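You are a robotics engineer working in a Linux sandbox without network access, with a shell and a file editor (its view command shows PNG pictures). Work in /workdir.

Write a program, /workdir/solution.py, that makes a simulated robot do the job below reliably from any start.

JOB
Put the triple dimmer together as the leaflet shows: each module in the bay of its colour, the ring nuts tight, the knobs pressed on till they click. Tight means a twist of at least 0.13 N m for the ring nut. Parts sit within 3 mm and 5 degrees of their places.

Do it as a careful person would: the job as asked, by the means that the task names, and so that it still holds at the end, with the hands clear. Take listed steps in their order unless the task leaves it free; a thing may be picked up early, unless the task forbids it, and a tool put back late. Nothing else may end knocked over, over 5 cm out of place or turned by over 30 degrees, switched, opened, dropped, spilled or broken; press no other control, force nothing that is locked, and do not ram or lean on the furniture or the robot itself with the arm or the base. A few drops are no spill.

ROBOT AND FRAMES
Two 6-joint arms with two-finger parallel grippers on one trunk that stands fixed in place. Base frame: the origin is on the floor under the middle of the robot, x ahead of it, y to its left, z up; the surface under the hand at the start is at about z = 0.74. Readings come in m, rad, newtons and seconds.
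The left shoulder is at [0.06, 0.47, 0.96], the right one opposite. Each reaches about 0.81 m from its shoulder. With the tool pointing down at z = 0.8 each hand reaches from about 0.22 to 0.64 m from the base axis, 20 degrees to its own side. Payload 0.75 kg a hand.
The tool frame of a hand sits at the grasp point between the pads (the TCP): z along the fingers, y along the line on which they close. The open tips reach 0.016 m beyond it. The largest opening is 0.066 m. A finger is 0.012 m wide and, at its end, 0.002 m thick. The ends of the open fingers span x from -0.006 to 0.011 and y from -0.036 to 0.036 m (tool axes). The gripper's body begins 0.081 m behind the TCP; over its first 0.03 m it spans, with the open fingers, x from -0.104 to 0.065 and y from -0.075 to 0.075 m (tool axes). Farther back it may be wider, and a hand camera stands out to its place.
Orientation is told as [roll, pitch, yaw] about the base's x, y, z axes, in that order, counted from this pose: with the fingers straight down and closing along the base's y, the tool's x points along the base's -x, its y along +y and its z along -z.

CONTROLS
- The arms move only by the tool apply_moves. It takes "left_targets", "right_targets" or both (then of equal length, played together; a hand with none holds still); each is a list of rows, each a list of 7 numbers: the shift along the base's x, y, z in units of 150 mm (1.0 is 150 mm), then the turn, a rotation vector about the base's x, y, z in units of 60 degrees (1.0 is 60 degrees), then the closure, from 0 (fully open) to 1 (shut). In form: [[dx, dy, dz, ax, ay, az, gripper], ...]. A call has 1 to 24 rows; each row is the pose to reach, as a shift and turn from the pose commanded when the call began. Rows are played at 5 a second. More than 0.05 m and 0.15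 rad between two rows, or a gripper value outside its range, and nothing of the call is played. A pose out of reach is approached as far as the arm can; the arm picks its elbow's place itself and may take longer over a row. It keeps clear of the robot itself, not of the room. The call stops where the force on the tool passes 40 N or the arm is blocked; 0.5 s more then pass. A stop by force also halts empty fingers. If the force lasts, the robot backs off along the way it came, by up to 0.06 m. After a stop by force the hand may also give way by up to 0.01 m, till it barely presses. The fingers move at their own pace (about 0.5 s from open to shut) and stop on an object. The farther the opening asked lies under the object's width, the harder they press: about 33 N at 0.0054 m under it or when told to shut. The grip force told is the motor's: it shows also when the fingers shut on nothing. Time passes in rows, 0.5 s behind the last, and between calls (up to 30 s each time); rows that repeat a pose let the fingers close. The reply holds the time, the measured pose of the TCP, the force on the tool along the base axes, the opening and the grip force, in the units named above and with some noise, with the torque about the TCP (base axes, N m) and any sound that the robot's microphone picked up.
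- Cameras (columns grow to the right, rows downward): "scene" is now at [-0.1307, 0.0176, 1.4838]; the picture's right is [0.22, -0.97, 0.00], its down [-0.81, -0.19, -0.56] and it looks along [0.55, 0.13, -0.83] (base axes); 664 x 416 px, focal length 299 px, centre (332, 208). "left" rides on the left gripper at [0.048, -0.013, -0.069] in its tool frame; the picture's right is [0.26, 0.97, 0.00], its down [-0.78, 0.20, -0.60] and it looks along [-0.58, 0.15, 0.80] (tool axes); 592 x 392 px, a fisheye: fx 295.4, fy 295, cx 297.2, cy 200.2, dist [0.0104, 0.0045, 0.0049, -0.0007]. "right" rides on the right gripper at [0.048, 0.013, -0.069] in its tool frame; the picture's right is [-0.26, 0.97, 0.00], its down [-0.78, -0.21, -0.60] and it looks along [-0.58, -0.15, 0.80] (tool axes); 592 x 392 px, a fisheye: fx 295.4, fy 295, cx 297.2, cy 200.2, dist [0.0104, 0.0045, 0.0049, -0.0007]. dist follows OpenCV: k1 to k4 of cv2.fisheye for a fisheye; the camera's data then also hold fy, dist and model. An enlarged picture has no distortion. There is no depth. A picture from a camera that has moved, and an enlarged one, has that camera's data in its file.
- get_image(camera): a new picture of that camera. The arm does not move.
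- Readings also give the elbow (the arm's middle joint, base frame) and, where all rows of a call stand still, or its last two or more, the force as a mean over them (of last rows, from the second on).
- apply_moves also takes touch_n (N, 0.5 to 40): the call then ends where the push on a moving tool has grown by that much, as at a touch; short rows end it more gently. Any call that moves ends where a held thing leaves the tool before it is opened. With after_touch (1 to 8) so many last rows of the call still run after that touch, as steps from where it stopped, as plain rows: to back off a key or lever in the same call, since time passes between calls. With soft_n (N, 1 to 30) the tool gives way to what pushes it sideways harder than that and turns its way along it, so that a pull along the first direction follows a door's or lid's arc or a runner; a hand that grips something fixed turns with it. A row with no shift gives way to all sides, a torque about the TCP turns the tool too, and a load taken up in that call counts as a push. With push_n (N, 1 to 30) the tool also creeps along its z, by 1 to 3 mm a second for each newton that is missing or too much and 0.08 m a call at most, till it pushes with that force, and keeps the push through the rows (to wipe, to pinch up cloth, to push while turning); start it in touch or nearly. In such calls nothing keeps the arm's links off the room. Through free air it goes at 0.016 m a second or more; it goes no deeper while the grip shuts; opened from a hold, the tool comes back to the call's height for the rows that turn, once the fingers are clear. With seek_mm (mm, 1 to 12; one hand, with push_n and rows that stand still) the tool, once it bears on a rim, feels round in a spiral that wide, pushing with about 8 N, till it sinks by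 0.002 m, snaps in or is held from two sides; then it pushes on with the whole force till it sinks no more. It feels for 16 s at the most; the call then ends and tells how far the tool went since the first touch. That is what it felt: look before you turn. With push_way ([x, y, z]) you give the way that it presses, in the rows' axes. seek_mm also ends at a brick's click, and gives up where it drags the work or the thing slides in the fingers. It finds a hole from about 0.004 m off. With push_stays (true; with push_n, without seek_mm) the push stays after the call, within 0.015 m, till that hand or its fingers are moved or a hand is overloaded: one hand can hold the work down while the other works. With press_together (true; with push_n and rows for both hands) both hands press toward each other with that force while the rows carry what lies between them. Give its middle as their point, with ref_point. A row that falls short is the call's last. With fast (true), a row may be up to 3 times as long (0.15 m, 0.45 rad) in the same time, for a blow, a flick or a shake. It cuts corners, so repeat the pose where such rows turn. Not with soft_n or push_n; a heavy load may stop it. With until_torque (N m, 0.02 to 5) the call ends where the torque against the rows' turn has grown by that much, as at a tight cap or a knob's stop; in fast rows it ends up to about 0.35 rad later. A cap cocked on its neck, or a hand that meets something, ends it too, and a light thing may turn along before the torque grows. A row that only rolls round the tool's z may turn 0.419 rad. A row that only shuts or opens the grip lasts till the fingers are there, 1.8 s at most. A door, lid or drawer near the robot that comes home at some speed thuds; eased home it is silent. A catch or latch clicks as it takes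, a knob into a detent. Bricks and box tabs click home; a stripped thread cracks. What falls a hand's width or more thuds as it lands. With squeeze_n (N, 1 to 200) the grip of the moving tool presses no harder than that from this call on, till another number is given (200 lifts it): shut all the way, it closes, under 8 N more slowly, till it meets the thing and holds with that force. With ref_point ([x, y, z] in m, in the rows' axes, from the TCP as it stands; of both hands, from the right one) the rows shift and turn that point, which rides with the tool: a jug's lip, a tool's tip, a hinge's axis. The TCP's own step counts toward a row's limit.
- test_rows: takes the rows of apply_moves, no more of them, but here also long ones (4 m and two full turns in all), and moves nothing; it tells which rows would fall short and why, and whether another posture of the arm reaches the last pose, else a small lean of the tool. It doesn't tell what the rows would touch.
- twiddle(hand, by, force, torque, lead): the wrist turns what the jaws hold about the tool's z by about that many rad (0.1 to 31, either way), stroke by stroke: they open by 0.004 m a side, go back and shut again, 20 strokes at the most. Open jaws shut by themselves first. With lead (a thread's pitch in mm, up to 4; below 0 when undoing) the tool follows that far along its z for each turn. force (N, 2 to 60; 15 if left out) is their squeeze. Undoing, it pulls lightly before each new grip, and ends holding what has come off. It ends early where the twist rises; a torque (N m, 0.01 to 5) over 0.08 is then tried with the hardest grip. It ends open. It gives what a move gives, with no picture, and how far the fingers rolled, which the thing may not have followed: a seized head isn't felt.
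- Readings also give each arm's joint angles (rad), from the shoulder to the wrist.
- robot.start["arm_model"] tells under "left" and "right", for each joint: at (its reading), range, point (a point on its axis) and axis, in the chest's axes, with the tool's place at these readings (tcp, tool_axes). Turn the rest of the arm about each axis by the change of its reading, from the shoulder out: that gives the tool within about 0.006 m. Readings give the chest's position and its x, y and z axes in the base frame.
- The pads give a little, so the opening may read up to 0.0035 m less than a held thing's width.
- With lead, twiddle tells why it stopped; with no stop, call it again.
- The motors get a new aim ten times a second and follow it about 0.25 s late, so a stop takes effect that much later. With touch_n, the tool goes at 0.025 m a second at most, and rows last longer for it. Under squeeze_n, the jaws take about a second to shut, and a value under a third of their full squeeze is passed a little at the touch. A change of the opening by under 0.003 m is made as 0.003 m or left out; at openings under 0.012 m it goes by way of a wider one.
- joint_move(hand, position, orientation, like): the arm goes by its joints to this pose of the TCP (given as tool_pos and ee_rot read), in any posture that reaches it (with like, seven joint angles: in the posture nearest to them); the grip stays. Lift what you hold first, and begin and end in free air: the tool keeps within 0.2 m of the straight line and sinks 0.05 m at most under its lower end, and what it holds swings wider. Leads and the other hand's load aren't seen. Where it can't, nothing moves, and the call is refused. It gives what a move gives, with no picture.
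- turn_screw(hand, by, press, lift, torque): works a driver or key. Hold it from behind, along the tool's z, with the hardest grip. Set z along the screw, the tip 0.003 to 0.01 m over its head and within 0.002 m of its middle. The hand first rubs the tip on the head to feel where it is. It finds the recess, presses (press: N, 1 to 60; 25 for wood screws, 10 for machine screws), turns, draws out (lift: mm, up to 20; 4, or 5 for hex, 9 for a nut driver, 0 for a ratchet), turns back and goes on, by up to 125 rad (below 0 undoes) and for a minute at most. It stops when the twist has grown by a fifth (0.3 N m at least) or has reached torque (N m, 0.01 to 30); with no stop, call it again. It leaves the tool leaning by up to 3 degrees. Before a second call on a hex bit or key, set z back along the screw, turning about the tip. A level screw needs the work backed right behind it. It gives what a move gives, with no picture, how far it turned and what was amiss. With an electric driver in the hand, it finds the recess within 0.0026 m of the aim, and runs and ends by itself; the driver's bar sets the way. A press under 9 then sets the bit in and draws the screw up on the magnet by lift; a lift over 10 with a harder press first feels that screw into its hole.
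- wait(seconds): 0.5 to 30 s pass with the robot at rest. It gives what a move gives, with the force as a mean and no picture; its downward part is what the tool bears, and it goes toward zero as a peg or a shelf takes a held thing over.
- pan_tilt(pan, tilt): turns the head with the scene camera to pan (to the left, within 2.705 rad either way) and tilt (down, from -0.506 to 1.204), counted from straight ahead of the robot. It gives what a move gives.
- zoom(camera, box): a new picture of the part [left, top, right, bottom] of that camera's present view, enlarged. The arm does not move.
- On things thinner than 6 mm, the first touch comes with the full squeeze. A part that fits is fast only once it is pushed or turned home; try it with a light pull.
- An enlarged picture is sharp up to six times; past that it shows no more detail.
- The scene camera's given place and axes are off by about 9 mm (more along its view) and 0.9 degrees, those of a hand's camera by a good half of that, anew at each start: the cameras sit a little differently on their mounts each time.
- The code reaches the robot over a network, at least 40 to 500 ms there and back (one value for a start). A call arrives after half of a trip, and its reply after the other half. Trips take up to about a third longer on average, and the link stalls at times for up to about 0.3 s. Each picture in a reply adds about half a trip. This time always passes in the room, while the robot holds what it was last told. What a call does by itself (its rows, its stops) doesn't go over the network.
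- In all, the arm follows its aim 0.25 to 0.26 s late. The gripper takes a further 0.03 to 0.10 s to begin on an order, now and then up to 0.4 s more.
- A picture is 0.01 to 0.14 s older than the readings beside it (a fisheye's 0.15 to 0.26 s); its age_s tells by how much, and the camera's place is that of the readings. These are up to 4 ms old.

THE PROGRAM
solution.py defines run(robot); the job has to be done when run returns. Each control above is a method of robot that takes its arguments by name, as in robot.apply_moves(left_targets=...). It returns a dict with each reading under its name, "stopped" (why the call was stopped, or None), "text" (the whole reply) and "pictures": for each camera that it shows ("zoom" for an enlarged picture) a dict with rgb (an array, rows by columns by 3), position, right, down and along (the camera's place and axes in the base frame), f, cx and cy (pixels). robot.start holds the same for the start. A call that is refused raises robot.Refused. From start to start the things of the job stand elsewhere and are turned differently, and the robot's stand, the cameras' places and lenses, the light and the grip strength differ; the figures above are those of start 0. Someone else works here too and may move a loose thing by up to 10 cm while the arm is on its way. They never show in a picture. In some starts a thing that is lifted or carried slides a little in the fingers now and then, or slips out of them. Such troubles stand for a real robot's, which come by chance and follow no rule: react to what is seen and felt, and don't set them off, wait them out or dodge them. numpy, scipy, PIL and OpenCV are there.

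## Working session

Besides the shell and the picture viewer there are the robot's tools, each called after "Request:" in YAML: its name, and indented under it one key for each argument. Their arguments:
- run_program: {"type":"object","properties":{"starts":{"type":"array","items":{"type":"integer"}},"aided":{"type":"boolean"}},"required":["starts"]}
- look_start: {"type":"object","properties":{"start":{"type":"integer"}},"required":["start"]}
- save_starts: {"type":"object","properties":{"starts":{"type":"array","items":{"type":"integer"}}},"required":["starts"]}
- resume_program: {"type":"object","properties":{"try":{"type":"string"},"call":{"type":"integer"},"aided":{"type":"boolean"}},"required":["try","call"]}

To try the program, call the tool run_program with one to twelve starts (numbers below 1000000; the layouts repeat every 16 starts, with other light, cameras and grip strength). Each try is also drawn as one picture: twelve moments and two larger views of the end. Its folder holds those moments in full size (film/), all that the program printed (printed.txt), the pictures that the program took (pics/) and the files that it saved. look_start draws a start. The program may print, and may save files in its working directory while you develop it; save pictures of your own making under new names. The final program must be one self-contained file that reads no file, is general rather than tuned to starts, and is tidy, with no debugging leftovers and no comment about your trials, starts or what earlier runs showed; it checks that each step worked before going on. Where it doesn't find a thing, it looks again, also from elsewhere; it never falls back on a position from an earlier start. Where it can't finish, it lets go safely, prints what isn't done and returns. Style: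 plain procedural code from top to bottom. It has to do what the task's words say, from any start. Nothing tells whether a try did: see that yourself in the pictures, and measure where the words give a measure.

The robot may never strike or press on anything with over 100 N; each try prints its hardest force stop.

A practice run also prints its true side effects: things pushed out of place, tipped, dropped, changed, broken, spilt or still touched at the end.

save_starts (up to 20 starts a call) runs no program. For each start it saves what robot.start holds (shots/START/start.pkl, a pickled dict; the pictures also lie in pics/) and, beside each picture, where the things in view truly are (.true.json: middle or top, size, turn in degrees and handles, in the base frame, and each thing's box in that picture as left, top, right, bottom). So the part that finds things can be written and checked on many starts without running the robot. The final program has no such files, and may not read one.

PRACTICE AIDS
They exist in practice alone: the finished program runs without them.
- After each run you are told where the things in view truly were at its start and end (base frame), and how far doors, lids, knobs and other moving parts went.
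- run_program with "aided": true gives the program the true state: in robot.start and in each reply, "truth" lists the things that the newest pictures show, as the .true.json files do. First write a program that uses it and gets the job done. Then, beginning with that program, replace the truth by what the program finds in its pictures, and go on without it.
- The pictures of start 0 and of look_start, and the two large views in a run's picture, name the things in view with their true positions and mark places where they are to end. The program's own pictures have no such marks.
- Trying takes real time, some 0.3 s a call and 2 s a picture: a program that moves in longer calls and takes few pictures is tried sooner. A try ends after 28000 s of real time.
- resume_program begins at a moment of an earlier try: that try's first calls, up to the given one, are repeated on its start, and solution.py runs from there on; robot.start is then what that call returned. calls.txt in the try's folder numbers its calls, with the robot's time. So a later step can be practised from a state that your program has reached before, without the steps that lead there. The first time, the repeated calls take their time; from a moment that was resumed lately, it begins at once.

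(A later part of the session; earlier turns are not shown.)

```bash
cd /workdir; cat dev/p4_room.py dev/p5_setup.py dev/p7_plan.py
```

```text
# ---------------------------------------------------------------- keeping clear

TRAVEL_FLOOR = BOARD_TOP + 72 * MM
BOARD_HALF, BOARD_MIDDLE = (150, 320), (10, 0)
PLATE_RACK = (100, 30, 5), (15, -225, 5)

# Balls (x, y, z, radius) that cover a finger, from its inner face outward, and the rest of the hand.
FINGER_BALLS = np.array([(-0.6, 1, 15, 1), (7.3, 1, 15, 1), (-1.5, 3, 8, 3), (7, 3, 8, 3),
                         (-3, 5, 0, 4.5), (7, 5, 0, 4.5), (-4.5, 7.5, -10, 6.5), (7.5, 7.5, -10, 6.5),
                         (-7, 10.5, -20, 9), (8, 10.5, -20, 9), (-9, 15, -37, 13), (9, 15, -37, 13),
                         (-12, 20, -55, 17), (12, 20, -55, 17), (0, 22, -75, 24)]) * MM
HAND_BALLS = np.array([*((x, y, -95, 19) for x in (-10, 10) for y in span(66, 22)),
                       *((x, y, -128, 26) for x in (-45, -72, -100) for y in (-14, 14)),
                       (50, -10, -80, 23), (50, 10, -80, 23), (45, 0, -102, 25),
                       (0, 0, -135, 45), (0, 0, -175, 45), (0, 0, -215, 50)]) * MM


def body(pose, half, middle=(0, 0, 0)):
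    """A box (three half sizes, mm) or a cylinder (radius and half height) to keep clear of."""
    return inv(pose @ shift(*np.multiply(middle, MM))), np.multiply(half, MM)


def hand_balls(width):
    """Balls that cover the hand, with the more to spare the farther they are from the fingertips."""
    fingers = FINGER_BALLS + (0, width / 2, 0, 0)
    balls = np.vstack([fingers, fingers * (1, -1, 1, 1), HAND_BALLS])
    balls[:, 3] += 0.03 * (15 * MM - balls[:, 2])
    return balls


def clearance(poses, balls, bodies, floor=TABLE_TOP):
    """For each pose, the least gap between balls that ride on it and a floor or any of the bodies."""
    middles = carry(poses, balls[:, :3]).astype(np.float32)
    gaps = middles[..., 2] - floor
    for into, half in bodies:
        local = np.abs(carry(into.astype(np.float32), middles))
        if len(half) == 2:
            local = np.stack([norm(local[..., :2], axis=-1), local[..., 2]], -1)
        over = local - half
        gaps = np.minimum(gaps, norm(over.clip(0), axis=-1) + over.max(-1).clip(None, 0))
    return (gaps - balls[:, 3]).min(-1)


def bodies_of(part):
    slack = 0 if "seat" in part else 2
    return [body(part["pose"], np.add(half, slack), middle) for half, middle in part["kind"]["bodies"]]


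def obstacles(but=None):
    """All that the hands have to keep clear of: the board first, then the housing, then the rest."""
    if "housing" not in state:
        return []
    housing, foot = state["housing"], twist(sum(arms[hand]["errors"][6:12] for hand in HANDS) / 2)
    return [body(housing, (*BOARD_HALF, 6), (*BOARD_MIDDLE, -6)), body(housing, (29, 84, 14.5), (0, 0, 14.5)),
            *(body(housing, (38, 10, 4.5), (0, y, 4.5)) for y in (-88, 88)),
            body(foot, (245, 700, 50), (-60, 0, 786)),
            *(body(foot @ shift(*arms[hand]["shoulder"]), (95, 90), (0, 0, -40)) for hand in HANDS),
            *state["clutter"], *(it for part in state["parts"] if part is not but for it in bodies_of(part))]


def screens(bodies, skin):
    """Bodies as things that hide others from a camera."""
    return [(inv(into), [block(*half[[0, -2]] / MM, -half[-1] / MM, half[-1] / MM)], skin) for into, half in bodies]


def travel(hand, goal):
    """Goes up, across and down to a pose, by the lowest way that is clear."""
    held = arms[hand]["held"]
    balls, bodies = hand_balls(opening(hand)), obstacles(held)
    if held:
        load = np.multiply(held["kind"]["balls"], MM)
        balls = np.vstack([balls, np.c_[carry(held["in_hand"], load[:, :3]), load[:, 3]]])
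    direct = true_pose(hand, np.linspace(joints_now(hand), joints_for(hand, goal), 17))
    lowest = (carry(direct, balls[:, :3])[..., 2] - balls[:, 3]).min(1)
    bow = np.sqrt(np.sin(np.linspace(0, np.pi, 17)).clip(0))
    ways = []
    for back, up in itertools.product((0, 0.04, 0.09, 0.15), (0, 0.04)):
        poses = direct.copy()
        poses[:, 2, 3] += np.maximum(TRAVEL_FLOOR - lowest, 0) + up * bow
        poses[:, 0, 3] -= back * bow
        path = np.clip(joints_for(hand, poses), JOINT_LOW, JOINT_HIGH)
        ways.append((min(clearance(true_pose(hand, path[1:-1]), balls, bodies).min(), 0.008), path))
        if ways[-1][0] == 0.008:
            break
    return follow(hand, [*max(ways, key=lambda way: way[0])[1], joints_for(hand, goal)])


def park(hand):
    spot = arms[hand]["shoulder"] + (0.28, 0.02 * arms[hand]["side"], 0.02)
    if norm(tool_now(hand)[:3, 3] - spot) > 0.05:
        travel(hand, frame(TOOL_DOWN, spot))


def go_to(hand, goal):
    """Travels to a pose with the other arm out of the way; tells whether the tool got there."""
    other = HANDS[hand == "left"]
    park(other)
    arms[other]["unsure"] = True
    if arms[hand]["unsure"]:
        anchor(hand)
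    for _ in range(2):
        reply = travel(hand, goal)
        miss = untwist(inv(goal) @ tool_now(hand))
        if reply["stopped"] or norm(miss[:3]) > 0.012 or norm(miss[3:]) > 0.08:
            log("  go_to missed", hand, mm(miss[:3]), dg(miss[3:]), said(reply)) #DBG
            rise(hand, 0.02)
            if "left the tool" in (reply["stopped"] or ""):
                break
        else:
            return True
    return False


def viewpoints(hand, point, distances, but=None):
    """Tool poses from which the hand's camera sees a point, their lines of sight and what each costs."""
    options = grid(span(np.pi, 15 * DEG)[1:], span(45 * DEG, 15 * DEG), distances)
    tools = attitude(options[:, 0], options[:, 1])
    eyes = tools @ eye_mount(hand)
    sight = eyes[:, :3, :3] @ unit(np.array([0, -0.25, 1]))
    places = point - options[:, 2:] * sight
    tools[:, :3, 3] = places - eyes[:, :3, 3]
    joints = joints_for(hand, tools)
    good = (joint_margin(joints) > 0.03) & (sight[:, 2] < -0.55) & (tools[:, 2, 3] > point[2] + 0.045)
    good[good] = clearance(tools[good], hand_balls(FULL_OPENING), obstacles()) > 0.02
    cost = 2 * sight[:, 2] + 10 * options[:, 2] + 0.25 * np.abs(joints - joints_now(hand)).max(1)
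    for screen in screens(obstacles(but), -4 * MM):
        cost += 2 * hidden(places, point, *screen)
    return tools[good], sight[good], cost[good]


def attitude(headings, leans, tilts=0.0):
    """Tool turns: the closing line's heading, a lean about that line, and a tilt of the line itself."""
    return spin(Z, headings) @ spin(X, tilts) @ spin(Y, leans) @ frame(TOOL_DOWN)


# ---------------------------------------------------------------- the bench and the arms' calibration

BOARD = shape([outline(rectangle(*BOARD_HALF, 0, BOARD_MIDDLE), 10),
               outline(rectangle(*BOARD_HALF, -12, BOARD_MIDDLE), 10, 0.5), HOUSING["edges"][::2]],
              [block(*BOARD_HALF, -12, 0, BOARD_MIDDLE), *HOUSING["solids"]])
ERROR_SPREAD = np.r_[[0.015] * 3, [0.05] * 3, 0.025, 0.025, 0.005, 0.003, 0.003, 0.03, [0.006] * 3, [0.01] * 3]


def scene_overview():
    picture = take_picture("scene")
    state["scene_pose"] = picture["pose"]
    return picture


def find_housing():
    """The housing's pose, which from here on anchors the frame for the cameras and the arms."""
    for pan in (None, 0.0, 0.4, -0.4):
        if pan is not None:
            command("pan_tilt", pan=pan, tilt=0.95)
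        overview = scene_overview()
        poses = [shift(0.47, 0, BOARD_TOP) @ spin(Z, yaw) for yaw in span(30 * DEG, 5 * DEG)]
        for guess in sweep([overview], HOUSING, poses, level_shifts(0.2, 0.28, 0.003), 0.003, 2):
            close = take_close_up("scene", guess[:3, 3], 0.085)
            poses = [guess @ spin(Z, yaw) for yaw in span(6 * DEG, 1.5 * DEG)]
            poses = sweep([close], HOUSING, poses, level_shifts(0.012, 0.012, 0.001), 0.0012, 3)
            fit = best_fit([close], HOUSING, poses, [0.02, 0.02, 0.01, 0.015, 0.015, 0.1])
            if fit["quality"] > 0.65:
                seen = refine([overview, close], BOARD, fit["pose"], [0.01] * 3 + [0.015] * 3, (3, 2, 2, 1.5))["pose"]
                ray = seen[:3, 3] - close["pose"][:3, 3]
                housing = shift(*seen[:3, 3] + ray * (BOARD_TOP - seen[2, 3]) / ray[2]) @ spin(Z, heading(seen[:3, 0]))
                state["scene_fix"] = housing @ inv(seen) @ state["scene_fix"]
                state["scene_pose"] = locate_camera(overview)["pose"]
                return housing, overview, locate_camera(close)
    return None, None, None


def calibration_views(hand, count):
    """Joint angles from which the hand's camera sees the housing, as unlike each other as may be."""
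    target = carry(state["housing"], (0, 0, 0.02))
    angles = grid(span(np.pi, 20 * DEG), span(40 * DEG, 20 * DEG), span(25 * DEG, 25 * DEG), (0.19, 0.26))
    tools = attitude(*angles[:, :3].T)
    eyes = tools @ arms[hand]["mount"]
    sight = carry(eyes, unit(np.array([0, -0.3, 1]))) - eyes[:, :3, 3]
    tools[:, :3, 3] = target - angles[:, 3:] * sight - eyes[:, :3, 3]
    joints = joints_for(hand, tools)
    good = (joint_margin(joints) > 0.05) & (sight[:, 2] < -0.6) & (tools[:, 2, 3] > TRAVEL_FLOOR + 0.035)
    joints = joints[good][clearance(tools[good], hand_balls(FULL_OPENING), obstacles()) > 0.035]
    weights = np.array([2, 1, 1, 1, 1, 0.4])
    chosen = [joints[norm((joints - joints_now(hand)) * weights, axis=1).argmin()]]
    while len(chosen) < count:
        chosen.append(joints[norm((joints[:, None] - chosen) * weights, axis=2).min(1).argmax()])
    order = [chosen.pop(0)]
    while chosen:
        order.append(chosen.pop(np.abs(chosen - order[-1]).max(1).argmin()))
    return order


def solve_errors(hand, sightings):
    """Joint offsets, the arm's foot and the camera's seat that best explain the sightings."""
    joints, seen, sureness = map(np.array, zip(*sightings))
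    noise = inv(sureness + np.eye(6)) + np.diag([2e-4] * 3 + [1e-3] * 3) ** 2
    whiten = np.swapaxes(np.linalg.cholesky(inv(noise)), 1, 2)

    def misfit(errors):
        gaps = inv(true_pose(hand, joints, errors) @ eye_mount(hand, errors) @ seen) @ state["housing"]
        gaps = np.c_[gaps[:, :3, 3], turn_vector(gaps[:, :3, :3])]
        return np.r_[errors / ERROR_SPREAD, (whiten @ gaps[..., None]).ravel()]

    result = least_squares(misfit, arms[hand]["errors"], loss="soft_l1", x_scale=ERROR_SPREAD)
    arms[hand]["errors"] = result.x
    return norm(result.fun[len(ERROR_SPREAD):].reshape(-1, 6), axis=1)


def calibrate(hand):
    """Learns where this arm's tool and camera truly are, from looks at the empty housing."""
    housing, sightings, whites = state["housing"], [], []
    for joints in calibration_views(hand, 10):
        go_to(hand, true_pose(hand, joints))
        doubt = (0.2, 0.14, 0.1, 0.06)[min(len(sightings), 3)]
        picture = take_close_up(hand, carry(housing, (0, 0, 0.02)), 0.09 + 0.2 * doubt)
        ray = housing[:3, 3] - picture["pose"][:3, 3]
        poses = [shift(*ray * share) @ housing @ spin(Z, yaw)
                 for share in span(doubt / 2, 0.03) for yaw in span(doubt / 2, 0.035)]
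        guesses = sweep([picture], HOUSING, poses, view_shifts(picture, doubt * norm(ray), 0.0015), 0.0015, 4)
        fit = best_fit([picture], HOUSING, guesses, [0.03] * 3 + [0.1] * 3, reaches=(8, 6, 4, 3, 2, 2, 1.5))
        note("calibration", picture, HOUSING, fit) #DBG
        if fit["quality"] > 0.7:
            whites.append(white_of(picture, fit["pose"]))
            sightings.append((picture["joints"], inv(picture["pose"]) @ fit["pose"], fit["sureness"]))
            misfits = solve_errors(hand, sightings)
    if len(sightings) < 5:
        return False
    state["white", hand] = np.median(whites, 0)
    log("calibrated", hand, len(sightings), np.round(misfits, 1)) #DBG
    solve_errors(hand, [sighting for sighting, misfit in zip(sightings, misfits) if misfit < 3 * np.median(misfits)])
    return True


# ---------------------------------------------------------------- planning how to hold and move a part

ALL_ROUND = span(np.pi, 15 * DEG)[1:]
STROKE_STEP = 5 * DEG
NUT_WIDTH = 19.7
HOLD = np.dtype([("tool", float, (4, 4)), ("heading", float), ("lean", float), ("width", float), ("flaw", float)])


def holds_for(headings, leans, width, height, depth, offset, flaw=0.0):
    """Ways to hold a part: the tool's pose in the part's frame for each heading and lean (degrees). The jaws pinch
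    its axis at a height, at a depth of the tool and, when they lean, offset to their lower corner (mm)."""
    headings, leans = grid(headings, np.unique(np.r_[leans, np.negative(leans)]) * DEG).T
    pad = np.stack(np.broadcast_arrays(3 - offset * np.clip(leans / (35 * DEG), -1, 1), 0, depth), -1)
    holds = np.zeros(len(leans), HOLD)
    holds["tool"] = shift(z=height * MM) @ attitude(headings, leans) @ frame(origin=-pad * MM)
    holds["heading"], holds["lean"], holds["width"], holds["flaw"] = headings, leans, width * MM, flaw
    return holds


ENDWISE, SIDEWISE = (-np.pi / 2, np.pi / 2), (0, np.pi)
MODULE["holds"] = np.r_[holds_for(ALL_ROUND, range(0, 56, 5), 10, 34.5, 11, 0),
                        holds_for(ALL_ROUND, range(70, 91, 5), 6, 46, 13, 0),
                        holds_for(ENDWISE, range(0, 181, 5), 44, 13, 11, 0),
                        holds_for(SIDEWISE, range(0, 181, 5), 26, 13, 11, 0)]
KNOB["holds"] = holds_for(ALL_ROUND, range(0, 181, 5), 30, 12.5, 11, 0)
NUT["holds"] = np.r_[holds_for(ALL_ROUND, range(0, 56, 5), NUT_WIDTH, 2, 16, 5),
                     holds_for(ALL_ROUND, range(60, 91, 5), NUT_WIDTH, 4, 13, 0)]
PLATE["holds"] = np.r_[holds_for(ENDWISE, range(0, 51, 5), 58, 1.5, 13, 2),
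                       holds_for(ENDWISE, range(0, 51, 5), 58, 1, 16, 5, flaw=1)]
POKES = holds_for(ALL_ROUND, range(0, 56, 5), 0, 0, 16, 5)


def gape(width):
    """How wide the jaws stand round a thing of this width before they shut."""
    return min(width + 13 * MM, FULL_OPENING) if width else 0.0


def hold_costs(hand, part, poses, holds, costs=0.0):
    """Adds what it costs to come straight down onto the part in each pose and hold; infinite where the arm can't.
    The longer the part has waited for a way, the less room the hand is given to spare."""
    tools = poses @ holds["tool"]
    lean, slant = angle_between(tools[..., :3, 2], -Z), tools[..., 2, 1]
    costs = costs + holds["flaw"] + lean**2 + 6 * slant**2
    costs = np.where((lean < 56 * DEG) & (np.abs(slant) < 0.52), costs, np.inf)
    chosen = np.isfinite(costs)
    if not chosen.any():
        return costs
    tools, widths, more = tools[chosen], np.broadcast_to(holds["width"], costs.shape)[chosen], costs[chosen]
    joints = joints_for(hand, tools)
    margin = np.minimum(joint_margin(joints), joint_margin(joints_for(hand, shift(z=0.05) @ tools)))
    more += np.where(margin > 0.03, 0.05 / (margin.clip(0) + 0.02) + 0.02 * np.abs(joints[:, 5]), np.inf)
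    more += 1.2 * (0.95 - joints[:, 2]).clip(0)
    for failed in state["failures"]:
        more += 1.5 * (norm((inv(failed) @ tools - np.eye(4)) * (1, 1, 1, 15), axis=(1, 2)) < 0.6)
    more[np.argsort(more)[1500:]] = np.inf
    (board, *others), leeway = obstacles(part), min(part["waits"], 3) * 2 * MM
    for width in np.unique(widths):
        some, balls = np.isfinite(more) & (widths == width), hand_balls(gape(width))
        room = leeway + np.min([clearance(tools[some], balls[balls[:, 2] < -0.03], [board]),
                                *(clearance(shift(z=up) @ tools[some], balls, others, 0) for up in (0, 0.025))], 0)
        free = np.minimum(room, leeway / 3 + clearance(tools[some], balls, [board])) > 0.3 * MM
        more[some] += np.where(free, 0.004 / (room.clip(0) + 0.003), np.inf)
    costs[chosen] = more
    return costs


def cheapest_move(part, pose, tip, steepest, count, places_for):
    """The hand, hold and place that best take a part from a pose to where its axis is tipped by so much.
    places_for gives the places that go with some holds, and what it costs to go on from each."""
    holds, best = part["kind"]["holds"], {"cost": np.inf}
    leans = np.abs((holds["lean"] + tip + np.pi) % (2 * np.pi) - np.pi)
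    usable = (leans < steepest) & ((tip == 0) | (holds["width"] > 15 * MM) | (part["waits"] > 0))
    holds, leans = holds[usable], leans[usable]
    for hand in HANDS:
        picks = hold_costs(hand, part, pose, holds)
        chosen = np.argsort(picks + leans**2)[:min(count, np.isfinite(picks).sum())]
        if len(chosen):
            places, onward = places_for(hand, holds[chosen])
            way = norm(places[..., :3, 3] - pose[:3, 3], axis=-1)
            costs = hold_costs(hand, part, places, holds[chosen], picks[chosen] + onward + 0.5 * way)
            row, column = np.unravel_index(costs.argmin(), costs.shape)
            if costs.min() < best["cost"]:
                place = np.broadcast_to(places, (*costs.shape, 4, 4))[row, column]
                best = {"cost": costs.min(), "hand": hand, "hold": holds[chosen[column]], "place": place}
    return best


def free_spots(part):
    """Places on the board, in the head camera's plain view, where a part can be put down for a while."""
    places = grid(np.arange(-0.1, 0.11, 0.05), np.arange(-0.08, 0.29, 0.06), [0])
    places = carry(state["housing"], places[(places[:, 0] < 0) | (places[:, 1] > 0.12)])
    room = clearance(frame(origin=places), np.array([[0, 0, 0.008, 0]]), obstacles(part)[1:], 0)
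    return places[room > min(0.05, np.sort(room)[-7])]


def resting_places(kind, holds, tip, spots):
    """For each spot and heading, the poses in which a part in these holds rests upright (tip 0) or lying."""
    half = kind["bodies"][0][0]
    lying = half[0] if kind["round"] else np.where(holds["width"] > 30 * MM, half[1], half[0])
    rises = frame(origin=np.outer(np.broadcast_to(lying if tip else half[-1], len(holds)), Z) * MM)
    ways = rises @ spin(Y, tip) @ spin(Z, -holds["heading"]) @ shift(z=-kind["middle"] * MM)
    return (frame(origin=spots)[:, None] @ spin(Z, ALL_ROUND)).reshape(-1, 1, 4, 4) @ ways


def hemmed_in(part):
    """Tells whether the finished dimmer would shut all the ways that the hands now have to a part."""
    holds = part["kind"]["holds"]
    holds = holds[np.min([hold_costs(hand, part, part["pose"], holds) for hand in HANDS], 0) < np.inf]
    dimmer = [body(state["housing"], (29, 84, 35)), body(state["housing"], (15, 65, 61))]
    balls = hand_balls(gape(holds["width"].max(initial=0)))
    return len(holds) > 0 and clearance(part["pose"] @ holds["tool"], balls, dimmer, 0).max() < 4 * MM


def final_move(part, pose, goals):
    steepest = (51 if part["kind"] is PLATE else 36) * DEG
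    return cheapest_move(part, pose, 0.0, steepest, 400, lambda *_: (goals[:, None], 0.0))


def plan(part, goals, aside):
    """The next move of a part: to one of its goals (unless it is to be set aside), else to stand on the board,
    else to lie there the handier."""
    kind, pose = part["kind"], part["pose"]

    def standing(_, holds):
        return resting_places(kind, holds, 0.0, spots), np.repeat(onward, len(ALL_ROUND))[:, None]

    def lying(hand, holds):
        places = resting_places(kind, holds, tip, spots)
        halfway = np.isclose(np.abs(kind["holds"]["lean"]), 45 * DEG) & (kind["holds"]["width"] > 15 * MM)
        return places, hold_costs(hand, part, places[:, :, None], kind["holds"][halfway]).min(2)

    move = {"cost": np.inf} if aside else dict(final_move(part, pose, goals), final=True)
    if move["cost"] > 3.2 and kind is not PLATE:
        spots = free_spots(part)
        onward = [final_move(part, shift(*spot), goals)["cost"] for spot in spots]
        staged = cheapest_move(part, pose, 0.0, 56 * DEG, 16, standing)
        move = dict(staged, final=False) if staged["cost"] < move["cost"] else move
        for tip in (-90 * DEG, 90 * DEG) if move["cost"] > 5.5 else ():
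            staged = cheapest_move(part, pose, tip, 56 * DEG, 3, lying)
            staged["cost"] += min(onward) + 1.5
            move = dict(staged, final=False) if staged["cost"] < move["cost"] else move
    return move if move["cost"] < np.inf else None


def plan_drag(part, goals):
    """The hand, and the tool's poses along a way, by which shut fingertips best draw a flat part into the open."""
    kind, middle, best = part["kind"], middle_of(part), (np.inf, None, None)
    ends = carry(state["housing"], level_shifts(0.12, 0.2, 0.02) + (0.01, 0.05, kind["middle"] * MM))
    tracks = np.linspace(middle, ends[np.abs(norm(ends - middle, axis=1) - 0.11) < 0.08], 7, axis=1)
    poses = frame(origin=tracks) @ spin(Z, heading(part["pose"][:3, 1]) - 90 * DEG) @ shift(z=-kind["middle"] * MM)
    bodies = [body(state["housing"], *PLATE_RACK), *obstacles(part)[1:]]
    room = clearance(poses, np.multiply(kind["balls"], MM), bodies, 0)
    costs = 500 * (-room[:, 1:]).clip(0).mean(1) + 100 * (0.02 - room[:, -1]).clip(0)
    costs += 5 * norm(tracks[:, -1] - middle, axis=1)
    onward = {index: costs[index] + min(final_move(part, poses[index, -1], goals)["cost"], 8)
              for index in np.argsort(costs)[:60]}
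    for hole, hand in itertools.product(sorted(BAYS, key=abs) if kind is PLATE else [0], HANDS):
        holes = tracks + hole * MM * np.linspace(part["pose"][:3, 1], poses[0, 0, :3, 1], 7)
        starts = hold_costs(hand, part, shift(*holes[0, 0]), POKES)
        holds = POKES[np.argsort(starts)[:min(20, np.isfinite(starts).sum())]]
        for index in sorted(onward, key=onward.get):
            if onward[index] + starts.min() + 0.02 * abs(hole) < best[0]:
                places = frame(origin=holes[index])
                totals = onward[index] + hold_costs(hand, part, places[:, None], holds).mean(0) + 0.02 * abs(hole)
                if totals.min() < best[0]:
                    best = totals.min(), hand, places @ holds[totals.argmin()]["tool"]
    return best[1:]


def plan_strokes(nut, seat, hands, holds):
    """The hand, and the tool's poses along a clockwise arc about a nut, that serve best for turning it."""
    poses, best = seat @ spin(Z, -np.arange(72) * STROKE_STEP), (-np.inf, None, None)
    for hand, hold in itertools.product(hands, holds):
        costs, tools = hold_costs(hand, nut, poses, hold), poses @ hold["tool"]
        joints = joints_for(hand, tools)
        linked = np.abs(np.roll(joints, -1, 0) - joints).max(1) < 0.3
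        for first in np.flatnonzero(np.isfinite(costs)):
            arc = (first + np.arange(36)) % 72
            arc = arc[np.cumprod(np.isfinite(costs[arc]) & np.r_[True, linked[arc[:-1]]]) > 0]
            worth = np.log(len(arc)) - costs[arc].mean() - abs(hold["lean"])
            if len(arc) > 8 and worth > best[0]:
                best = worth, hand, tools[arc]
    return best[1:]
```

```bash
cd /workdir; grep -n -B6 -A8 "left the tool" runs/033_start1012/log.txt | cut -c1-220 | head -60; cat dev/dbg.py | head -120
```

```text
196-  716     down 16 [2.1 0.6 1.6] 
197-  718     down 0 [0.6 0.8 1.6] 
198-  720   grip 18.2 27.8
199-  727   stroke 3.05 tips 5.7 5.1 axis [ 4.6 -0.5] [ 5.  -0.4] tq 0.01 Fz 4.4 w 18.2 
200-  737     down 0 [ 1.3 -1.4 -0.1] 
201-  740   grip 18.2 28.3
202:  746 STOP apply_moves stopped in row 12 (left hand): the held thing left the tool; the commanded pose is now the measured one
203:  746   stroke 3.03 tips 4.1 2.3 axis [3.4 1.8] [-11.2   1.3] tq 0.03 Fz 0.1 w 0.0 stopped in row 12 (left hand): the held thing left the tool;
204-  748   stroke 0.19 tips 2.3 0.4 axis [-11.2   1.3] [-12.    1.7] tq -0.06 Fz 3.5 w 0.0 
205-  760     down 0 [-1.2 -0.6 -0.1] 
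206-  762   grip 18.9 28.3
207-  764   stroke 0.42 tips 3.8 4.0 axis [2.  0.1] [ 1.4 -0.1] tq 0.02 Fz 0.2 w 18.4 stopped in row 5 (left hand): the torque grew by the amount 
208-  769    #68 again nut q 0.65 [-1.6  0.   0.6] [-0.1 -0.1 -0. ]
209-  769   sits nut [0.1 1.6 0.6] 0.1 -0.0
210-  769 FAST nut
211-  769 TRUTH blue [-1, 50, 31] 90.0/0; red [0, 0, 30] -90.0/0; green [0, -50, 30] -90.0/0; insulating shield [0, 0, 31] 91.0/0; face plate [0, 0, 34] -89.0/0; nut [-1, 50, 40] -94.0/0; dimmer housing [0, 0, 15] -90.0/


np.set_printoptions(precision=4, suppress=True, linewidth=170)
import pickle, time
def mm(v): return np.round(np.asarray(v)*1000,1)
def dg(v): return np.round(np.degrees(v),1)
def draw(p,model,pose,sc=1,col=(0,255,0),im=None):
    if im is None: im=cv2.resize(p['rgb'][:,:,::-1].copy(),None,fx=sc,fy=sc,interpolation=cv2.INTER_CUBIC)
    E=seen_edges(p,model,pose)
    for q in project(p,carry(pose,E[:,:3])):
        cv2.circle(im,tuple(np.round(((q+.5)*sc-.5)*16).astype(int)),14,col,-1,cv2.LINE_AA,4)
    return im
def slim(p): return {k:v for k,v in p.items() if k!='smooth' and not isinstance(k,tuple)}
def retone(p):
    q=develop(dict(p,camera='scene'),'scene'); return dict(p,smooth=q['smooth'])
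def tile(ims,cols,name='/workdir/tmp/m.png',w=None):
    if w: ims=[cv2.resize(i,(w,int(round(w*i.shape[0]/i.shape[1]))),interpolation=cv2.INTER_AREA) for i in ims]
    H=max(i.shape[0] for i in ims); W=max(i.shape[1] for i in ims)
    ims=[cv2.copyMakeBorder(i,0,H-i.shape[0],0,W-i.shape[1],0) for i in ims]
    while len(ims)%cols: ims.append(ims[0]*0)
    cv2.imwrite(name,np.vstack([np.hstack(ims[i:i+cols]) for i in range(0,len(ims),cols)]))
def label(im,t,y=14): cv2.putText(im,t,(3,y),0,.5,(0,255,255),1,cv2.LINE_AA); return im
def offline(s):
    st=pickle.load(open(f'/workdir/shots/{s}/start.pkl','rb')); state.update(reading=st,start=st,scene_fix=np.eye(4))
    for h in HANDS: set_up_arm(h,st)
    return st
NOTES=[0]; CALLS=[0]; STEP=[0]
import os
def log(*a):
    if 'robot' in state:
        with open('log.txt','a') as f: print('%5.0f'%state['reading']['time_s'],*a,file=f)
def note(tag,p,model=None,fit=None,prior=None,quiet=False,**kw):
    if 'robot' not in state: return
    n=NOTES[0]; NOTES[0]+=1; os.makedirs('n',exist_ok=True)
    rec=dict(tag=tag,pic=slim(p),fit=fit,prior=prior,truth=state['reading'].get('truth'),errors={h:arms[h]['errors'] for h in HANDS},housing=state.get('housing'),**kw)
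    rec['pic'].pop('balance',None); rec['pic']['rgb']=cv2.imencode('.png',p['rgb'])[1]
    pickle.dump(rec,open('n/%03d.pkl'%n,'wb'))
    im=p['rgb'][:,:,::-1].copy()
    if fit and fit.get('pose') is not None: im=draw(p,model,fit['pose'])
    for m,pose in kw.get('more',[]): draw(p,m,pose,im=im)
    cv2.imwrite('n/%03d.jpg'%n,label(im,'%d %s %s'%(n,tag,'%.2f'%fit['quality'] if fit else '')))
    d=''
    if prior is not None and fit and fit['pose'] is not None:
        d='%s %s'%(mm(fit['pose'][:3,3]-prior[:3,3]),dg(turn_vector(fit['pose'][:3,:3]@prior[:3,:3].T)))
    if not quiet and tag!='calibration': log('   #%d'%n,tag,'q %.2f'%fit['quality'] if fit else '',d)
def load(f):
    r=pickle.load(open(f,'rb')); r['pic']['rgb']=cv2.imdecode(r['pic']['rgb'],1); r['pic']=retone(r['pic']); return r
def rel(p): return mm(carry(inv(state['housing']),p)).round().astype(int).tolist()
def log_parts(pictures):
    n=NOTES[0]
    for p in pictures: note('survey',p,quiet=True,more=[(q['kind'],q['pose']) for q in state['parts']])
    log('parts #%d'%n,'; '.join('%s %s %d'%(q['name'],rel(middle_of(q)),dg(angle_between(q['pose'][:3,2],Z))) for q in state['parts'] if 'seat' not in q))
def log_fits(part,pictures,fits,rivals):
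    n=NOTES[0]
    for p in pictures: note('inspect '+part['name'],p,part['kind'],fits[0],part['pose'],quiet=True)
    c=carry(fits[0]['pose'],part['kind']['middle']*MM*Z)
    log('inspect #%d'%n,part['name'],pictures[0]['camera'],len(pictures),'shown %.2f'%fits[0]['shown'],'q %.2f merit %.0f rival %.0f'%(fits[0]['quality'],fits[0]['merit'],max(rivals,default=-99)),'at',mm(carry(inv(state['housing']),c)),'moved',mm(c-middle_of(part)),'tilt',dg(angle_between(fits[0]['pose'][:3,2],Z)))
def log_move(part,m):
    if not m: return log('PLAN',part['name'],'NONE')
    g=m['hold']; log('PLAN',part['name'],m['hand'],'final' if m['final'] else 'STAGED','w%d lean %d>%d cost %.1f to %s tilt %d'%(g['width']/MM,round(dg(angle_between((part['pose']@g['tool'])[:3,2],-Z))),round(dg(angle_between((m['place']@g['tool'])[:3,2],-Z))),m['cost'],rel(m['place'][:3,3]),dg(angle_between(m['place'][:3,2],Z))))
def log_stroke(hand,seat,start,r):
    T=tool_now(hand); tip=lambda T:mm((carry(T,FINGER[:2]*MM)[:,2].min())-BOARD_TOP-.035)
    log('  stroke %.2f'%-turn_vector(T[:3,:3]@start[:3,:3].T)[2],'tips',tip(start),tip(T),'axis',mm(carry(inv(start),seat[:3,3]))[:2],mm(carry(inv(T),seat[:3,3]))[:2],'tq %.2f'%(np.dot(r[hand+'_torque'],-Z)),'Fz',r[hand+'_contact_force'][2],'w',mm(opening(hand)),(r['stopped'] or '')[:60])
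_command=command
def command(name,**a):
    r=_command(name,**a); CALLS[0]+=1
    if r.get('stopped') and 'torque' not in r['stopped']: log('STOP',name,r['stopped'][:150])
    for l in r['text'].splitlines():
        if l.startswith('heard') or 'short' in l or 'reach' in l: log('SAID',l[:200])
    return r
def truth_now():
    if 'truth' not in state['start'] : return
    if 'TH' not in state:
        T=state['start']['truth']; hs=[np.array(t['centre'])-(0,0,.015) for t in T if 'housing' in t['name']]+[np.array(t['centre'])+(.035,.225,-.0105) for t in T if 'shield' in t['name']]
        state['TH']=np.r_[hs[0][:2],.752]
    T=command('get_image',camera='scene')['truth']
    log('TRUTH','; '.join('%s %s %s/%s'%(t['name'].replace(' dimmer module','').replace('brass ','').replace('ring ',''),mm(t['centre']-state['TH']).round().astype(int).tolist(),t['yaw'],t['tilt']) for t in T if t['name'].split()[-1] not in('leaflet','t-shirt','board') and abs(t['centre'][0]-state['TH'][0])<.03 and abs(t['centre'][1]-state['TH'][1])<.09))
def log_step():
    truth_now(); os.makedirs('ck',exist_ok=True); STEP[0]+=1
    keep=dict((k,v) for k,v in state.items() if k not in('robot','reading'))
    keep['parts']=[{k:v for k,v in p.items() if k!='kind'} for p in state['parts']]
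    pickle.dump((keep,arms,CALLS[0],NOTES[0]),open('ck/%d.pkl'%CALLS[0],'wb')); log('CK calls',CALLS[0],'cpu %.0f'%time.process_time())
def log_end():
    truth_now(); log('END calls',CALLS[0],'cpu %.0f'%time.process_time())
def restore(robot,f):
    s,a,c,n=pickle.load(open('/workdir/runs/'+f,'rb')); state.update(s); arms.update(a); CALLS[0]=c
    if robot: state.update(robot=robot,reading=robot.start)
    for p in state['parts']: p['kind']=KINDS[p['name']]
    return True
def said(r): return [l for l in r['text'].split('\n') if not l.startswith(('left','right','time_s','chest','head'))]
_run=run
def run(robot):
    global set_up_arm,prepare
    if robot.start['time_s']>5:
        set_up_arm=lambda *a:None; prepare=lambda:restore(robot,open('/workdir/tmp/resume.txt').read().strip())
    _run(robot)
```

```bash
cd /workdir; grep -h "lead" runs/033_start*/log.txt | cut -c1-150 | awk '{print}' | sort -k1,1 | awk '{for(i=1;i<=NF;i++) if($i=="shown") print $(i+1), $(i-1), $0}' | sort -n | head -30; cat tmp/sub.py
```

```text
0.50 0.58  1373     lead nut [68, 1, 6] q 0.58 shown 0.50
0.50 0.59  1461     lead nut [68, 0, 6] q 0.59 shown 0.50
0.50 0.59  1678     lead nut [68, 0, 6] q 0.59 shown 0.50
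0.57 0.58   652     lead nut [68, 0, 6] q 0.58 shown 0.57
0.57 0.58  1130     lead nut [68, 0, 6] q 0.58 shown 0.57
0.57 0.73   520     lead blue [60, 137, 13] q 0.73 shown 0.57
0.59 0.74     9     lead green [81, 351, 1] q 0.74 shown 0.59
0.59 0.74   290     lead green [81, 351, 1] q 0.74 shown 0.59
0.61 0.81     9     lead green [52, 357, 1] q 0.81 shown 0.61
0.61 0.82     9     lead green [52, 356, 1] q 0.82 shown 0.61
0.62 0.72   274     lead nut [86, 331, -6] q 0.72 shown 0.62
0.63 0.72   245     lead nut [85, 332, -6] q 0.72 shown 0.63
0.65 0.86   608     lead nut [86, 330, -6] q 0.86 shown 0.65
0.65 0.86   657     lead nut [86, 330, -6] q 0.86 shown 0.65
0.67 0.83   473     lead nut [82, 331, -6] q 0.83 shown 0.67
0.67 0.84   473     lead nut [82, 331, -6] q 0.84 shown 0.67
0.67 0.84   599     lead nut [82, 331, -6] q 0.84 shown 0.67
0.67 0.84   658     lead nut [82, 331, -6] q 0.84 shown 0.67
0.67 0.85   721     lead nut [82, 331, -6] q 0.85 shown 0.67
0.69 0.61   476     lead nut [85, -38, 6] q 0.61 shown 0.69
0.69 0.81   608     lead nut [113, -100, 6] q 0.81 shown 0.69
0.70 0.65     9     lead nut [-118, 329, -6] q 0.65 shown 0.70
0.70 0.70   890     lead nut [62, 327, -6] q 0.70 shown 0.70
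0.70 0.82     9     lead nut [98, -96, 6] q 0.82 shown 0.70
0.70 0.84     9     lead nut [-103, 246, 6] q 0.84 shown 0.70
0.70 0.84     9     lead nut [123, 179, 6] q 0.84 shown 0.70
0.70 0.84     9     lead nut [150, 43, 6] q 0.84 shown 0.70
0.70 0.84   290     lead nut [150, 43, 6] q 0.84 shown 0.70
0.70 0.84   476     lead nut [-103, 246, 6] q 0.84 shown 0.70
0.70 0.84   476     lead nut [-103, 246, 6] q 0.84 shown 0.70
def sub(f,a,b):
    f='/workdir/dev/'+f if not f.startswith('/') else f
    s=open(f).read(); assert s.count(a)>=1,(f,a); open(f,'w').write(s.replace(a,b))
```

```bash
cd /workdir; grep -n "lead\|^ *[0-9]* parts\|inspect" runs/033_start1000/log.txt | cut -c1-200 | head -70
```

```text
7:    9     lead red [-84, 261, 13] q 0.83 shown 0.90
8:    9     lead green [42, 307, 13] q 0.82 shown 0.91
9:    9     lead blue [124, 186, 13] q 0.87 shown 0.92
10:    9     lead knob [-100, 169, 13] q 0.84 shown 0.74
11:    9     lead knob [-29, 220, 13] q 0.83 shown 0.73
12:    9     lead knob [-15, 283, 13] q 0.81 shown 0.74
13:    9     lead nut [98, -96, 6] q 0.84 shown 0.71
14:    9     lead nut [-114, 216, 6] q 0.85 shown 0.71
15:    9     lead nut [137, -234, 6] q 0.60 shown 0.79
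16:    9 parts #4 shield [-33, -226, 8] 0; face plate [67, -226, 8] 0; red [-83, 261, 12] 0; green [43, 306, 12] 1; blue [125, 186, 13] 0; knob [-99, 169, 13] 1; knob [-28, 220, 13] 1; knob [-14, 284,
21:  180 inspect #28 green left 2 shown 0.83 q 0.75 merit 127 rival 40 at [ 42.6 305.8  13. ] moved [-0.4 -0.7  1.4] tilt 0.3
36:  225 inspect #33 green left 2 shown 0.72 q 0.68 merit 89 rival 22 at [-100.    39.7   11.7] moved [-0.   0.5 -0.2] tilt 0.2
58:  287 inspect #40 red left 2 shown 0.69 q 0.69 merit 86 rival 27 at [-82.4 261.2  12.3] moved [ 1.  -0.   0.1] tilt 0.4
82:  344 inspect #47 blue left 2 shown 0.73 q 0.56 merit 51 rival 7 at [125.3 185.4  13.1] moved [ 0.3 -0.5  0.1] tilt 0.4
105:  401 inspect #55 shield right 2 shown 0.79 q 0.84 merit 164 rival -99 at [ -34.2 -225.4   10.3] moved [-0.9  0.8  2.7] tilt 0.2
126:  441 inspect #61 face plate right 2 shown 0.91 q 0.90 merit 212 rival -99 at [  65.7 -224.9   11. ] moved [-1.4  1.4  2.8] tilt 0.5
145:  473     lead knob [-103, 165, 13] q 0.84 shown 0.74
146:  473     lead knob [-32, 218, 13] q 0.85 shown 0.73
147:  473     lead knob [-19, 281, 13] q 0.82 shown 0.74
148:  473     lead nut [100, -95, 6] q 0.85 shown 0.71
149:  473     lead nut [-117, 213, 6] q 0.85 shown 0.71
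150:  473     lead nut [82, 331, -6] q 0.84 shown 0.67
151:  473     lead nut [34, -178, 6] q 0.66 shown 0.74
152:  473     lead nut [26, -140, 6] q 0.62 shown 0.89
153:  473 parts #69 knob [-32, 217, 14] 4; knob [-101, 165, 13] 0; knob [-18, 281, 14] 5; nut [98, -95, 4] 1; nut [-118, 212, 4] 1; nut [81, 331, -9] 0
160:  473     lead knob [-103, 165, 13] q 0.85 shown 0.74
161:  473     lead knob [-32, 218, 13] q 0.84 shown 0.74
162:  473     lead knob [-20, 281, 13] q 0.83 shown 0.74
163:  473     lead nut [100, -95, 6] q 0.85 shown 0.71
164:  473     lead nut [-117, 213, 6] q 0.86 shown 0.71
165:  473     lead nut [82, 331, -6] q 0.83 shown 0.67
166:  473     lead nut [25, -140, 6] q 0.64 shown 0.83
167:  473     lead nut [33, -180, 6] q 0.67 shown 0.71
168:  473 parts #77 knob [-101, 165, 13] 0; knob [-31, 217, 14] 4; knob [-19, 281, 14] 5; nut [-119, 212, 5] 0; nut [98, -95, 4] 1; nut [81, 331, -9] 0
170:  527 parts #82 knob [-101, 165, 13] 0; knob [-31, 217, 14] 4; knob [-19, 281, 14] 5; nut [-119, 212, 5] 0; nut [98, -95, 4] 1; nut [81, 331, -9] 0; face plate [47, -99, 19] 38
173:  565 inspect #83 face plate right 2 shown 0.89 q 0.85 merit 189 rival -99 at [ 47.5 -98.3  19.4] moved [0.4 0.4 0.6] tilt 38.6
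185:  599     lead knob [-103, 165, 13] q 0.83 shown 0.74
186:  599     lead knob [-32, 218, 13] q 0.85 shown 0.73
187:  599     lead knob [-19, 281, 13] q 0.85 shown 0.74
188:  599     lead nut [105, -126, 6] q 0.85 shown 0.70
189:  599     lead nut [-117, 213, 6] q 0.86 shown 0.71
190:  599     lead nut [82, 331, -6] q 0.84 shown 0.67
191:  599 parts #87 face plate [-80, -93, -3] 4; knob [-18, 281, 14] 5; knob [-32, 217, 14] 4; knob [-101, 165, 13] 1; nut [-119, 212, 5] 0; nut [103, -126, 4] 0; nut [81, 331, -9] 0
194:  622 inspect #91 face plate right 2 shown 0.59 q 0.83 merit 121 rival -99 at [-84.4 -92.3   4. ] moved [-4.7  0.9  7.1] tilt 3.9
207:  658     lead knob [-103, 165, 13] q 0.84 shown 0.74
208:  658     lead knob [-32, 218, 13] q 0.80 shown 0.73
209:  658     lead knob [-20, 281, 13] q 0.83 shown 0.74
210:  658     lead nut [105, -126, 6] q 0.85 shown 0.70
211:  658     lead nut [-117, 213, 6] q 0.86 shown 0.71
212:  658     lead nut [82, 331, -6] q 0.84 shown 0.67
213:  658 parts #96 face plate [-80, -93, -3] 4; knob [-101, 165, 13] 1; knob [-19, 281, 14] 5; knob [-31, 218, 13] 1; nut [-119, 212, 5] 0; nut [103, -126, 4] 0; nut [81, 331, -9] 0
216:  682 inspect #100 face plate right 2 shown 0.92 q 0.80 merit 176 rival -99 at [-85.3 -92.4   3.7] moved [-4.8  0.7  7. ] tilt 3.9
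231:  721     lead knob [-103, 165, 13] q 0.84 shown 0.74
232:  721     lead knob [-32, 218, 13] q 0.83 shown 0.73
233:  721     lead knob [-19, 281, 13] q 0.81 shown 0.74
234:  721     lead nut [105, -126, 6] q 0.85 shown 0.70
235:  721     lead nut [-117, 213, 6] q 0.86 shown 0.71
236:  721     lead nut [82, 331, -6] q 0.85 shown 0.67
237:  721 parts #106 face plate [-84, -96, -3] 4; knob [-101, 165, 13] 1; knob [-31, 217, 14] 4; knob [-18, 281, 13] 4; nut [-119, 212, 5] 0; nut [103, -126, 4] 0; nut [81, 331, -9] 0
240:  744 inspect #110 face plate right 2 shown 0.93 q 0.83 merit 186 rival -99 at [-88.7 -95.7   3. ] moved [-4.7  0.8  6.1] tilt 3.8
261:  804 inspect #116 nut right 2 shown 0.69 q 0.62 merit 34 rival -99 at [ 103.6 -125.     4.3] moved [ 0.5  0.5 -0. ] tilt 0.7
369: 1197 inspect #124 nut left 2 shown 0.64 q 0.49 merit 15 rival -19 at [ 81.4 330.2  -8. ] moved [ 0.4 -0.8  0.6] tilt 4.2
385: 1245 inspect #129 nut left 2 shown 0.68 q 0.51 merit 18 rival -99 at [-100.4  279.3    3.4] moved [ 0.2 -0.3 -0.6] tilt 1.9
504: 1665 inspect #137 nut left 2 shown 0.68 q 0.53 merit 21 rival -18 at [-110.6  218.6    3.2] moved [ 2.1 -0.2 -1.6] tilt 0.9
620: 2111 inspect #145 knob left 2 shown 0.69 q 0.79 merit 64 rival -4 at [-22.5 221.7  11.2] moved [ 2.6  0.1 -2.3] tilt 0.1
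647: 2162 inspect #152 knob left 2 shown 0.70 q 0.78 merit 63 rival -10 at [ -7.7 285.5  11.5] moved [ 2.6  0.2 -2. ] tilt 0.3
674: 2210 inspect #159 knob left 2 shown 0.69 q 0.82 merit 68 rival -11 at [-94.2 171.5  10.8] moved [ 2.2 -0.2 -2.3] tilt 0.3
689: 2257 inspect #164 knob left 2 shown 0.71 q 0.84 merit 73 rival -16 at [-99.4  39.6  10.8] moved [-0.3 -0.2 -0.8] tilt 0.1
```

```bash
cd /workdir; grep -h "inspect #" runs/033_start*/log.txt | awk '{for(i=1;i<=NF;i++) if($i=="shown") print $(i+1), $0}' | sort -n | cut -c1-200 | head -20
```

```text
0.27   747 inspect #103 red left 2 shown 0.27 q 0.48 merit 12 rival 2 at [ 0.7  1.1 50.1] moved [-11.2   0.8  20. ] tilt 89.1
0.29   989 inspect #147 red left 2 shown 0.29 q 0.52 merit 17 rival 7 at [ 0.5  1.1 50.3] moved [-11.3   0.7  20.2] tilt 89.6
0.31   780 inspect #108 red left 2 shown 0.31 q 0.53 merit 20 rival 13 at [10.2  0.4 21.6] moved [  6.8  -0.2 -13.3] tilt 90.5
0.34   997 inspect #149 red left 3 shown 0.34 q 0.39 merit 0 rival -2 at [-2.1  0.2 43.8] moved [-13.9  -0.2  13.7] tilt 89.1
0.39   427 inspect #59 green left 2 shown 0.39 q 0.63 merit 40 rival 5 at [ 81.4 348.5   0.9] moved [-0.7 -1.3  1.6] tilt 92.0
0.40   756 inspect #105 red left 3 shown 0.40 q 0.40 merit 3 rival -2 at [ 3.3  0.6 34.9] moved [-8.5  0.2  4.8] tilt 90.8
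0.41  1225 inspect #198 red left 3 shown 0.41 q 0.37 merit -5 rival -10 at [ 6.2  0.5 34.8] moved [-5.4  0.2  4.6] tilt 90.6
0.42   282 inspect #40 red left 2 shown 0.42 q 0.58 merit 34 rival -8 at [ 3.9 43.9 25.3] moved [ 1.7 -0.2 -3. ] tilt 74.8
0.43  1398 inspect #234 green right 2 shown 0.43 q 0.62 merit 42 rival 42 at [-99.1 -79.2  20.8] moved [-5.5  0.7  7.5] tilt 89.5
0.43  1408 inspect #236 green right 3 shown 0.43 q 0.70 merit 85 rival 59 at [-98.8 -79.6  21.4] moved [-5.2  0.3  8.1] tilt 90.2
0.44   317 inspect #47 blue left 2 shown 0.44 q 0.55 merit 30 rival -22 at [-2.2 49.1 26.4] moved [ 2.  -0.3 -2.6] tilt 45.8
0.44   788 inspect #110 red left 3 shown 0.44 q 0.43 merit 11 rival -2 at [ 0.6  0.2 36.1] moved [-2.7 -0.4  1.2] tilt 90.0
0.45   555 inspect #76 blue left 3 shown 0.45 q 0.60 merit 59 rival 8 at [ 59.4 136.5  12.5] moved [-0.7 -0.3  0.9] tilt 90.3
0.45   696 inspect #92 red left 3 shown 0.45 q 0.39 merit -3 rival -7 at [12.9  0.5 28.8] moved [ 1.4  0.3 -1.4] tilt 91.0
0.47   546 inspect #74 blue left 2 shown 0.47 q 0.58 merit 38 rival 28 at [ 59.4 136.3  12.4] moved [-0.7 -0.5  0.8] tilt 89.8
0.47   870 inspect #124 red left 3 shown 0.47 q 0.46 merit 20 rival 12 at [-0.7  0.6 44.3] moved [-12.3   0.4  14.1] tilt 90.5
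0.48  1055 inspect #162 red left 3 shown 0.48 q 0.46 merit 21 rival 10 at [-1.5  0.2 44.9] moved [-13.1  -0.   14.6] tilt 89.9
0.53   608 inspect #82 blue left 2 shown 0.53 q 0.62 merit 52 rival 6 at [-100.    99.9   11.5] moved [ 0.5 -0.1 -0.2] tilt 89.4
0.53   947 inspect #125 red right 2 shown 0.53 q 0.51 merit 27 rival -14 at [ 8.   4.8 25.8] moved [0.1 0.3 0.4] tilt 78.2
0.55   464 inspect #57 green right 2 shown 0.55 q 0.60 merit 49 rival 4 at [  2.8 -62.3  28.8] moved [-2.8  0.2  2.8] tilt 78.0
```

```bash
cd /workdir; ls runs/032_start1000/; ls runs/032_start1000/pics | wc -l; ls runs/032_start1000/pics | tail -30; ls runs/033_start1000/ck; tail -30 runs/032_start1000/calls.txt | cut -c1-150; cat tmp/rp5.py | head -40
```

```text
calls.txt
film
film.png
pics
printed.txt
solution.py
270
769_zoom.json
769_zoom.png
772_zoom.json
772_zoom.png
775_zoom.json
775_zoom.png
777_zoom.json
777_zoom.png
780_zoom.json
780_zoom.png
783_zoom.json
783_zoom.png
787_zoom.json
787_zoom.png
790_zoom.json
790_zoom.png
793_zoom.json
793_zoom.png
796_zoom.json
796_zoom.png
798_zoom.json
798_zoom.png
801_zoom.json
801_zoom.png
804_zoom.json
804_zoom.png
807_zoom.json
807_zoom.png
811_zoom.json
811_zoom.png
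1051.pkl
1085.pkl
1116.pkl
1139.pkl
1172.pkl
119.pkl
153.pkl
182.pkl
212.pkl
244.pkl
260.pkl
290.pkl
320.pkl
353.pkl
385.pkl
576.pkl
604.pkl
62.pkl
825.pkl
88.pkl
720 1646.0 s apply_moves
721 1650.4 s apply_moves
722 1650.6 s zoom
723 1660.8 s apply_moves
724 1665.2 s apply_moves
725 1665.3 s zoom
726 1669.8 s apply_moves
727 1674.3 s apply_moves
728 1674.4 s zoom
729 1684.0 s apply_moves
730 1688.5 s apply_moves
731 1688.6 s zoom
732 1693.2 s apply_moves
733 1697.6 s apply_moves
734 1697.8 s zoom
735 1706.4 s apply_moves
736 1706.5 s zoom
737 1716.7 s apply_moves
738 1721.2 s apply_moves
739 1721.3 s zoom
740 1725.9 s apply_moves
741 1730.3 s apply_moves
742 1730.4 s zoom
743 1740.0 s apply_moves
744 1744.5 s apply_moves
745 1744.6 s zoom
746 1749.1 s apply_moves
747 1753.5 s apply_moves
748 1753.7 s zoom
749 1762.3 s apply_moves
import sys; sys.path.insert(0,'/workdir/dev')
from lib import *
import lib, glob
ims=[]
def ck_before(run,t):
    best=None
    for l in open(f'/workdir/runs/{run}/log.txt'):
        if ' CK calls' in l and float(l.split()[0])<t: best=l.split()[3]
    return f'{run}/ck/{best}.pkl'
for run,n,t,name,ins in [('031_start67',42,300,'blue',(47,48)),('031_start67',55,345,'blue',(60,61)),('031_start70',52,425,'green',()),('031_start70',94,790,'green',())]:
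    s=int(run.split('start')[1]); offline(s%16); restore(None,ck_before(run,t))
    state['parts']=[p for p in state['parts'] if 'seat' in p]
    r=load(f'/workdir/runs/{run}/n/%03d.pkl'%n); pic=r['pic']
    got=[]
    lib.note=lambda tag,p,model,fit,*a,**k: got.append(fit)
    t0=time.time(); spot_on_housing(name,pic); fit=got[-1]
    print(run,n,'q %.2f merit %.0f'%(fit['quality'],fit['merit']),rel(carry(fit['pose'],13*MM*Z)),dg(angle_between(fit['pose'][:3,2],Z)),'%.1fs'%(time.time()-t0))
    ims.append(draw(pic,MODULE,fit['pose'])[100:330,150:520])
    if ins:
        pics=[load(f'/workdir/runs/{run}/n/%03d.pkl'%k)['pic'] for k in ins]
        kind=MODULE; step=1.4*kind['cell']*MM; point=carry(fit['pose'],13*MM*Z)
        shifts = grid(span(0.004, step), span(0.004, step), span(0.024, step)) @ pic['pose'][:3,:3].T
        turns = [frame(fit["pose"][:3, :3]), *spin(Z, heading(fit["pose"][:3, 0])) @ kind["turns"]]
        f=fit_part(pics,kind,point,turns,shifts,0.004,10)[0]
        print('   inspect q %.2f merit %.0f'%(f['quality'],f['merit']),rel(carry(f['pose'],13*MM*Z)),dg(angle_between(f['pose'][:3,2],Z)))
        ims.append(cv2.resize(draw(pics[0],MODULE,f['pose']),(370,370)))
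    part=state['parts'][-1]
    if ins: part['pose']=f['pose']
    part['pose']=straighten(MODULE,part['pose'])
    goals=np.concatenate([state['housing']@seat@spin(Z,np.array([0,np.pi])) for seat in free_seats(name)])
    lib.log=print
    for w in range(4):
        part['waits']=w; m=plan(part,goals,False); log_move(part,m)
        if m: break
```

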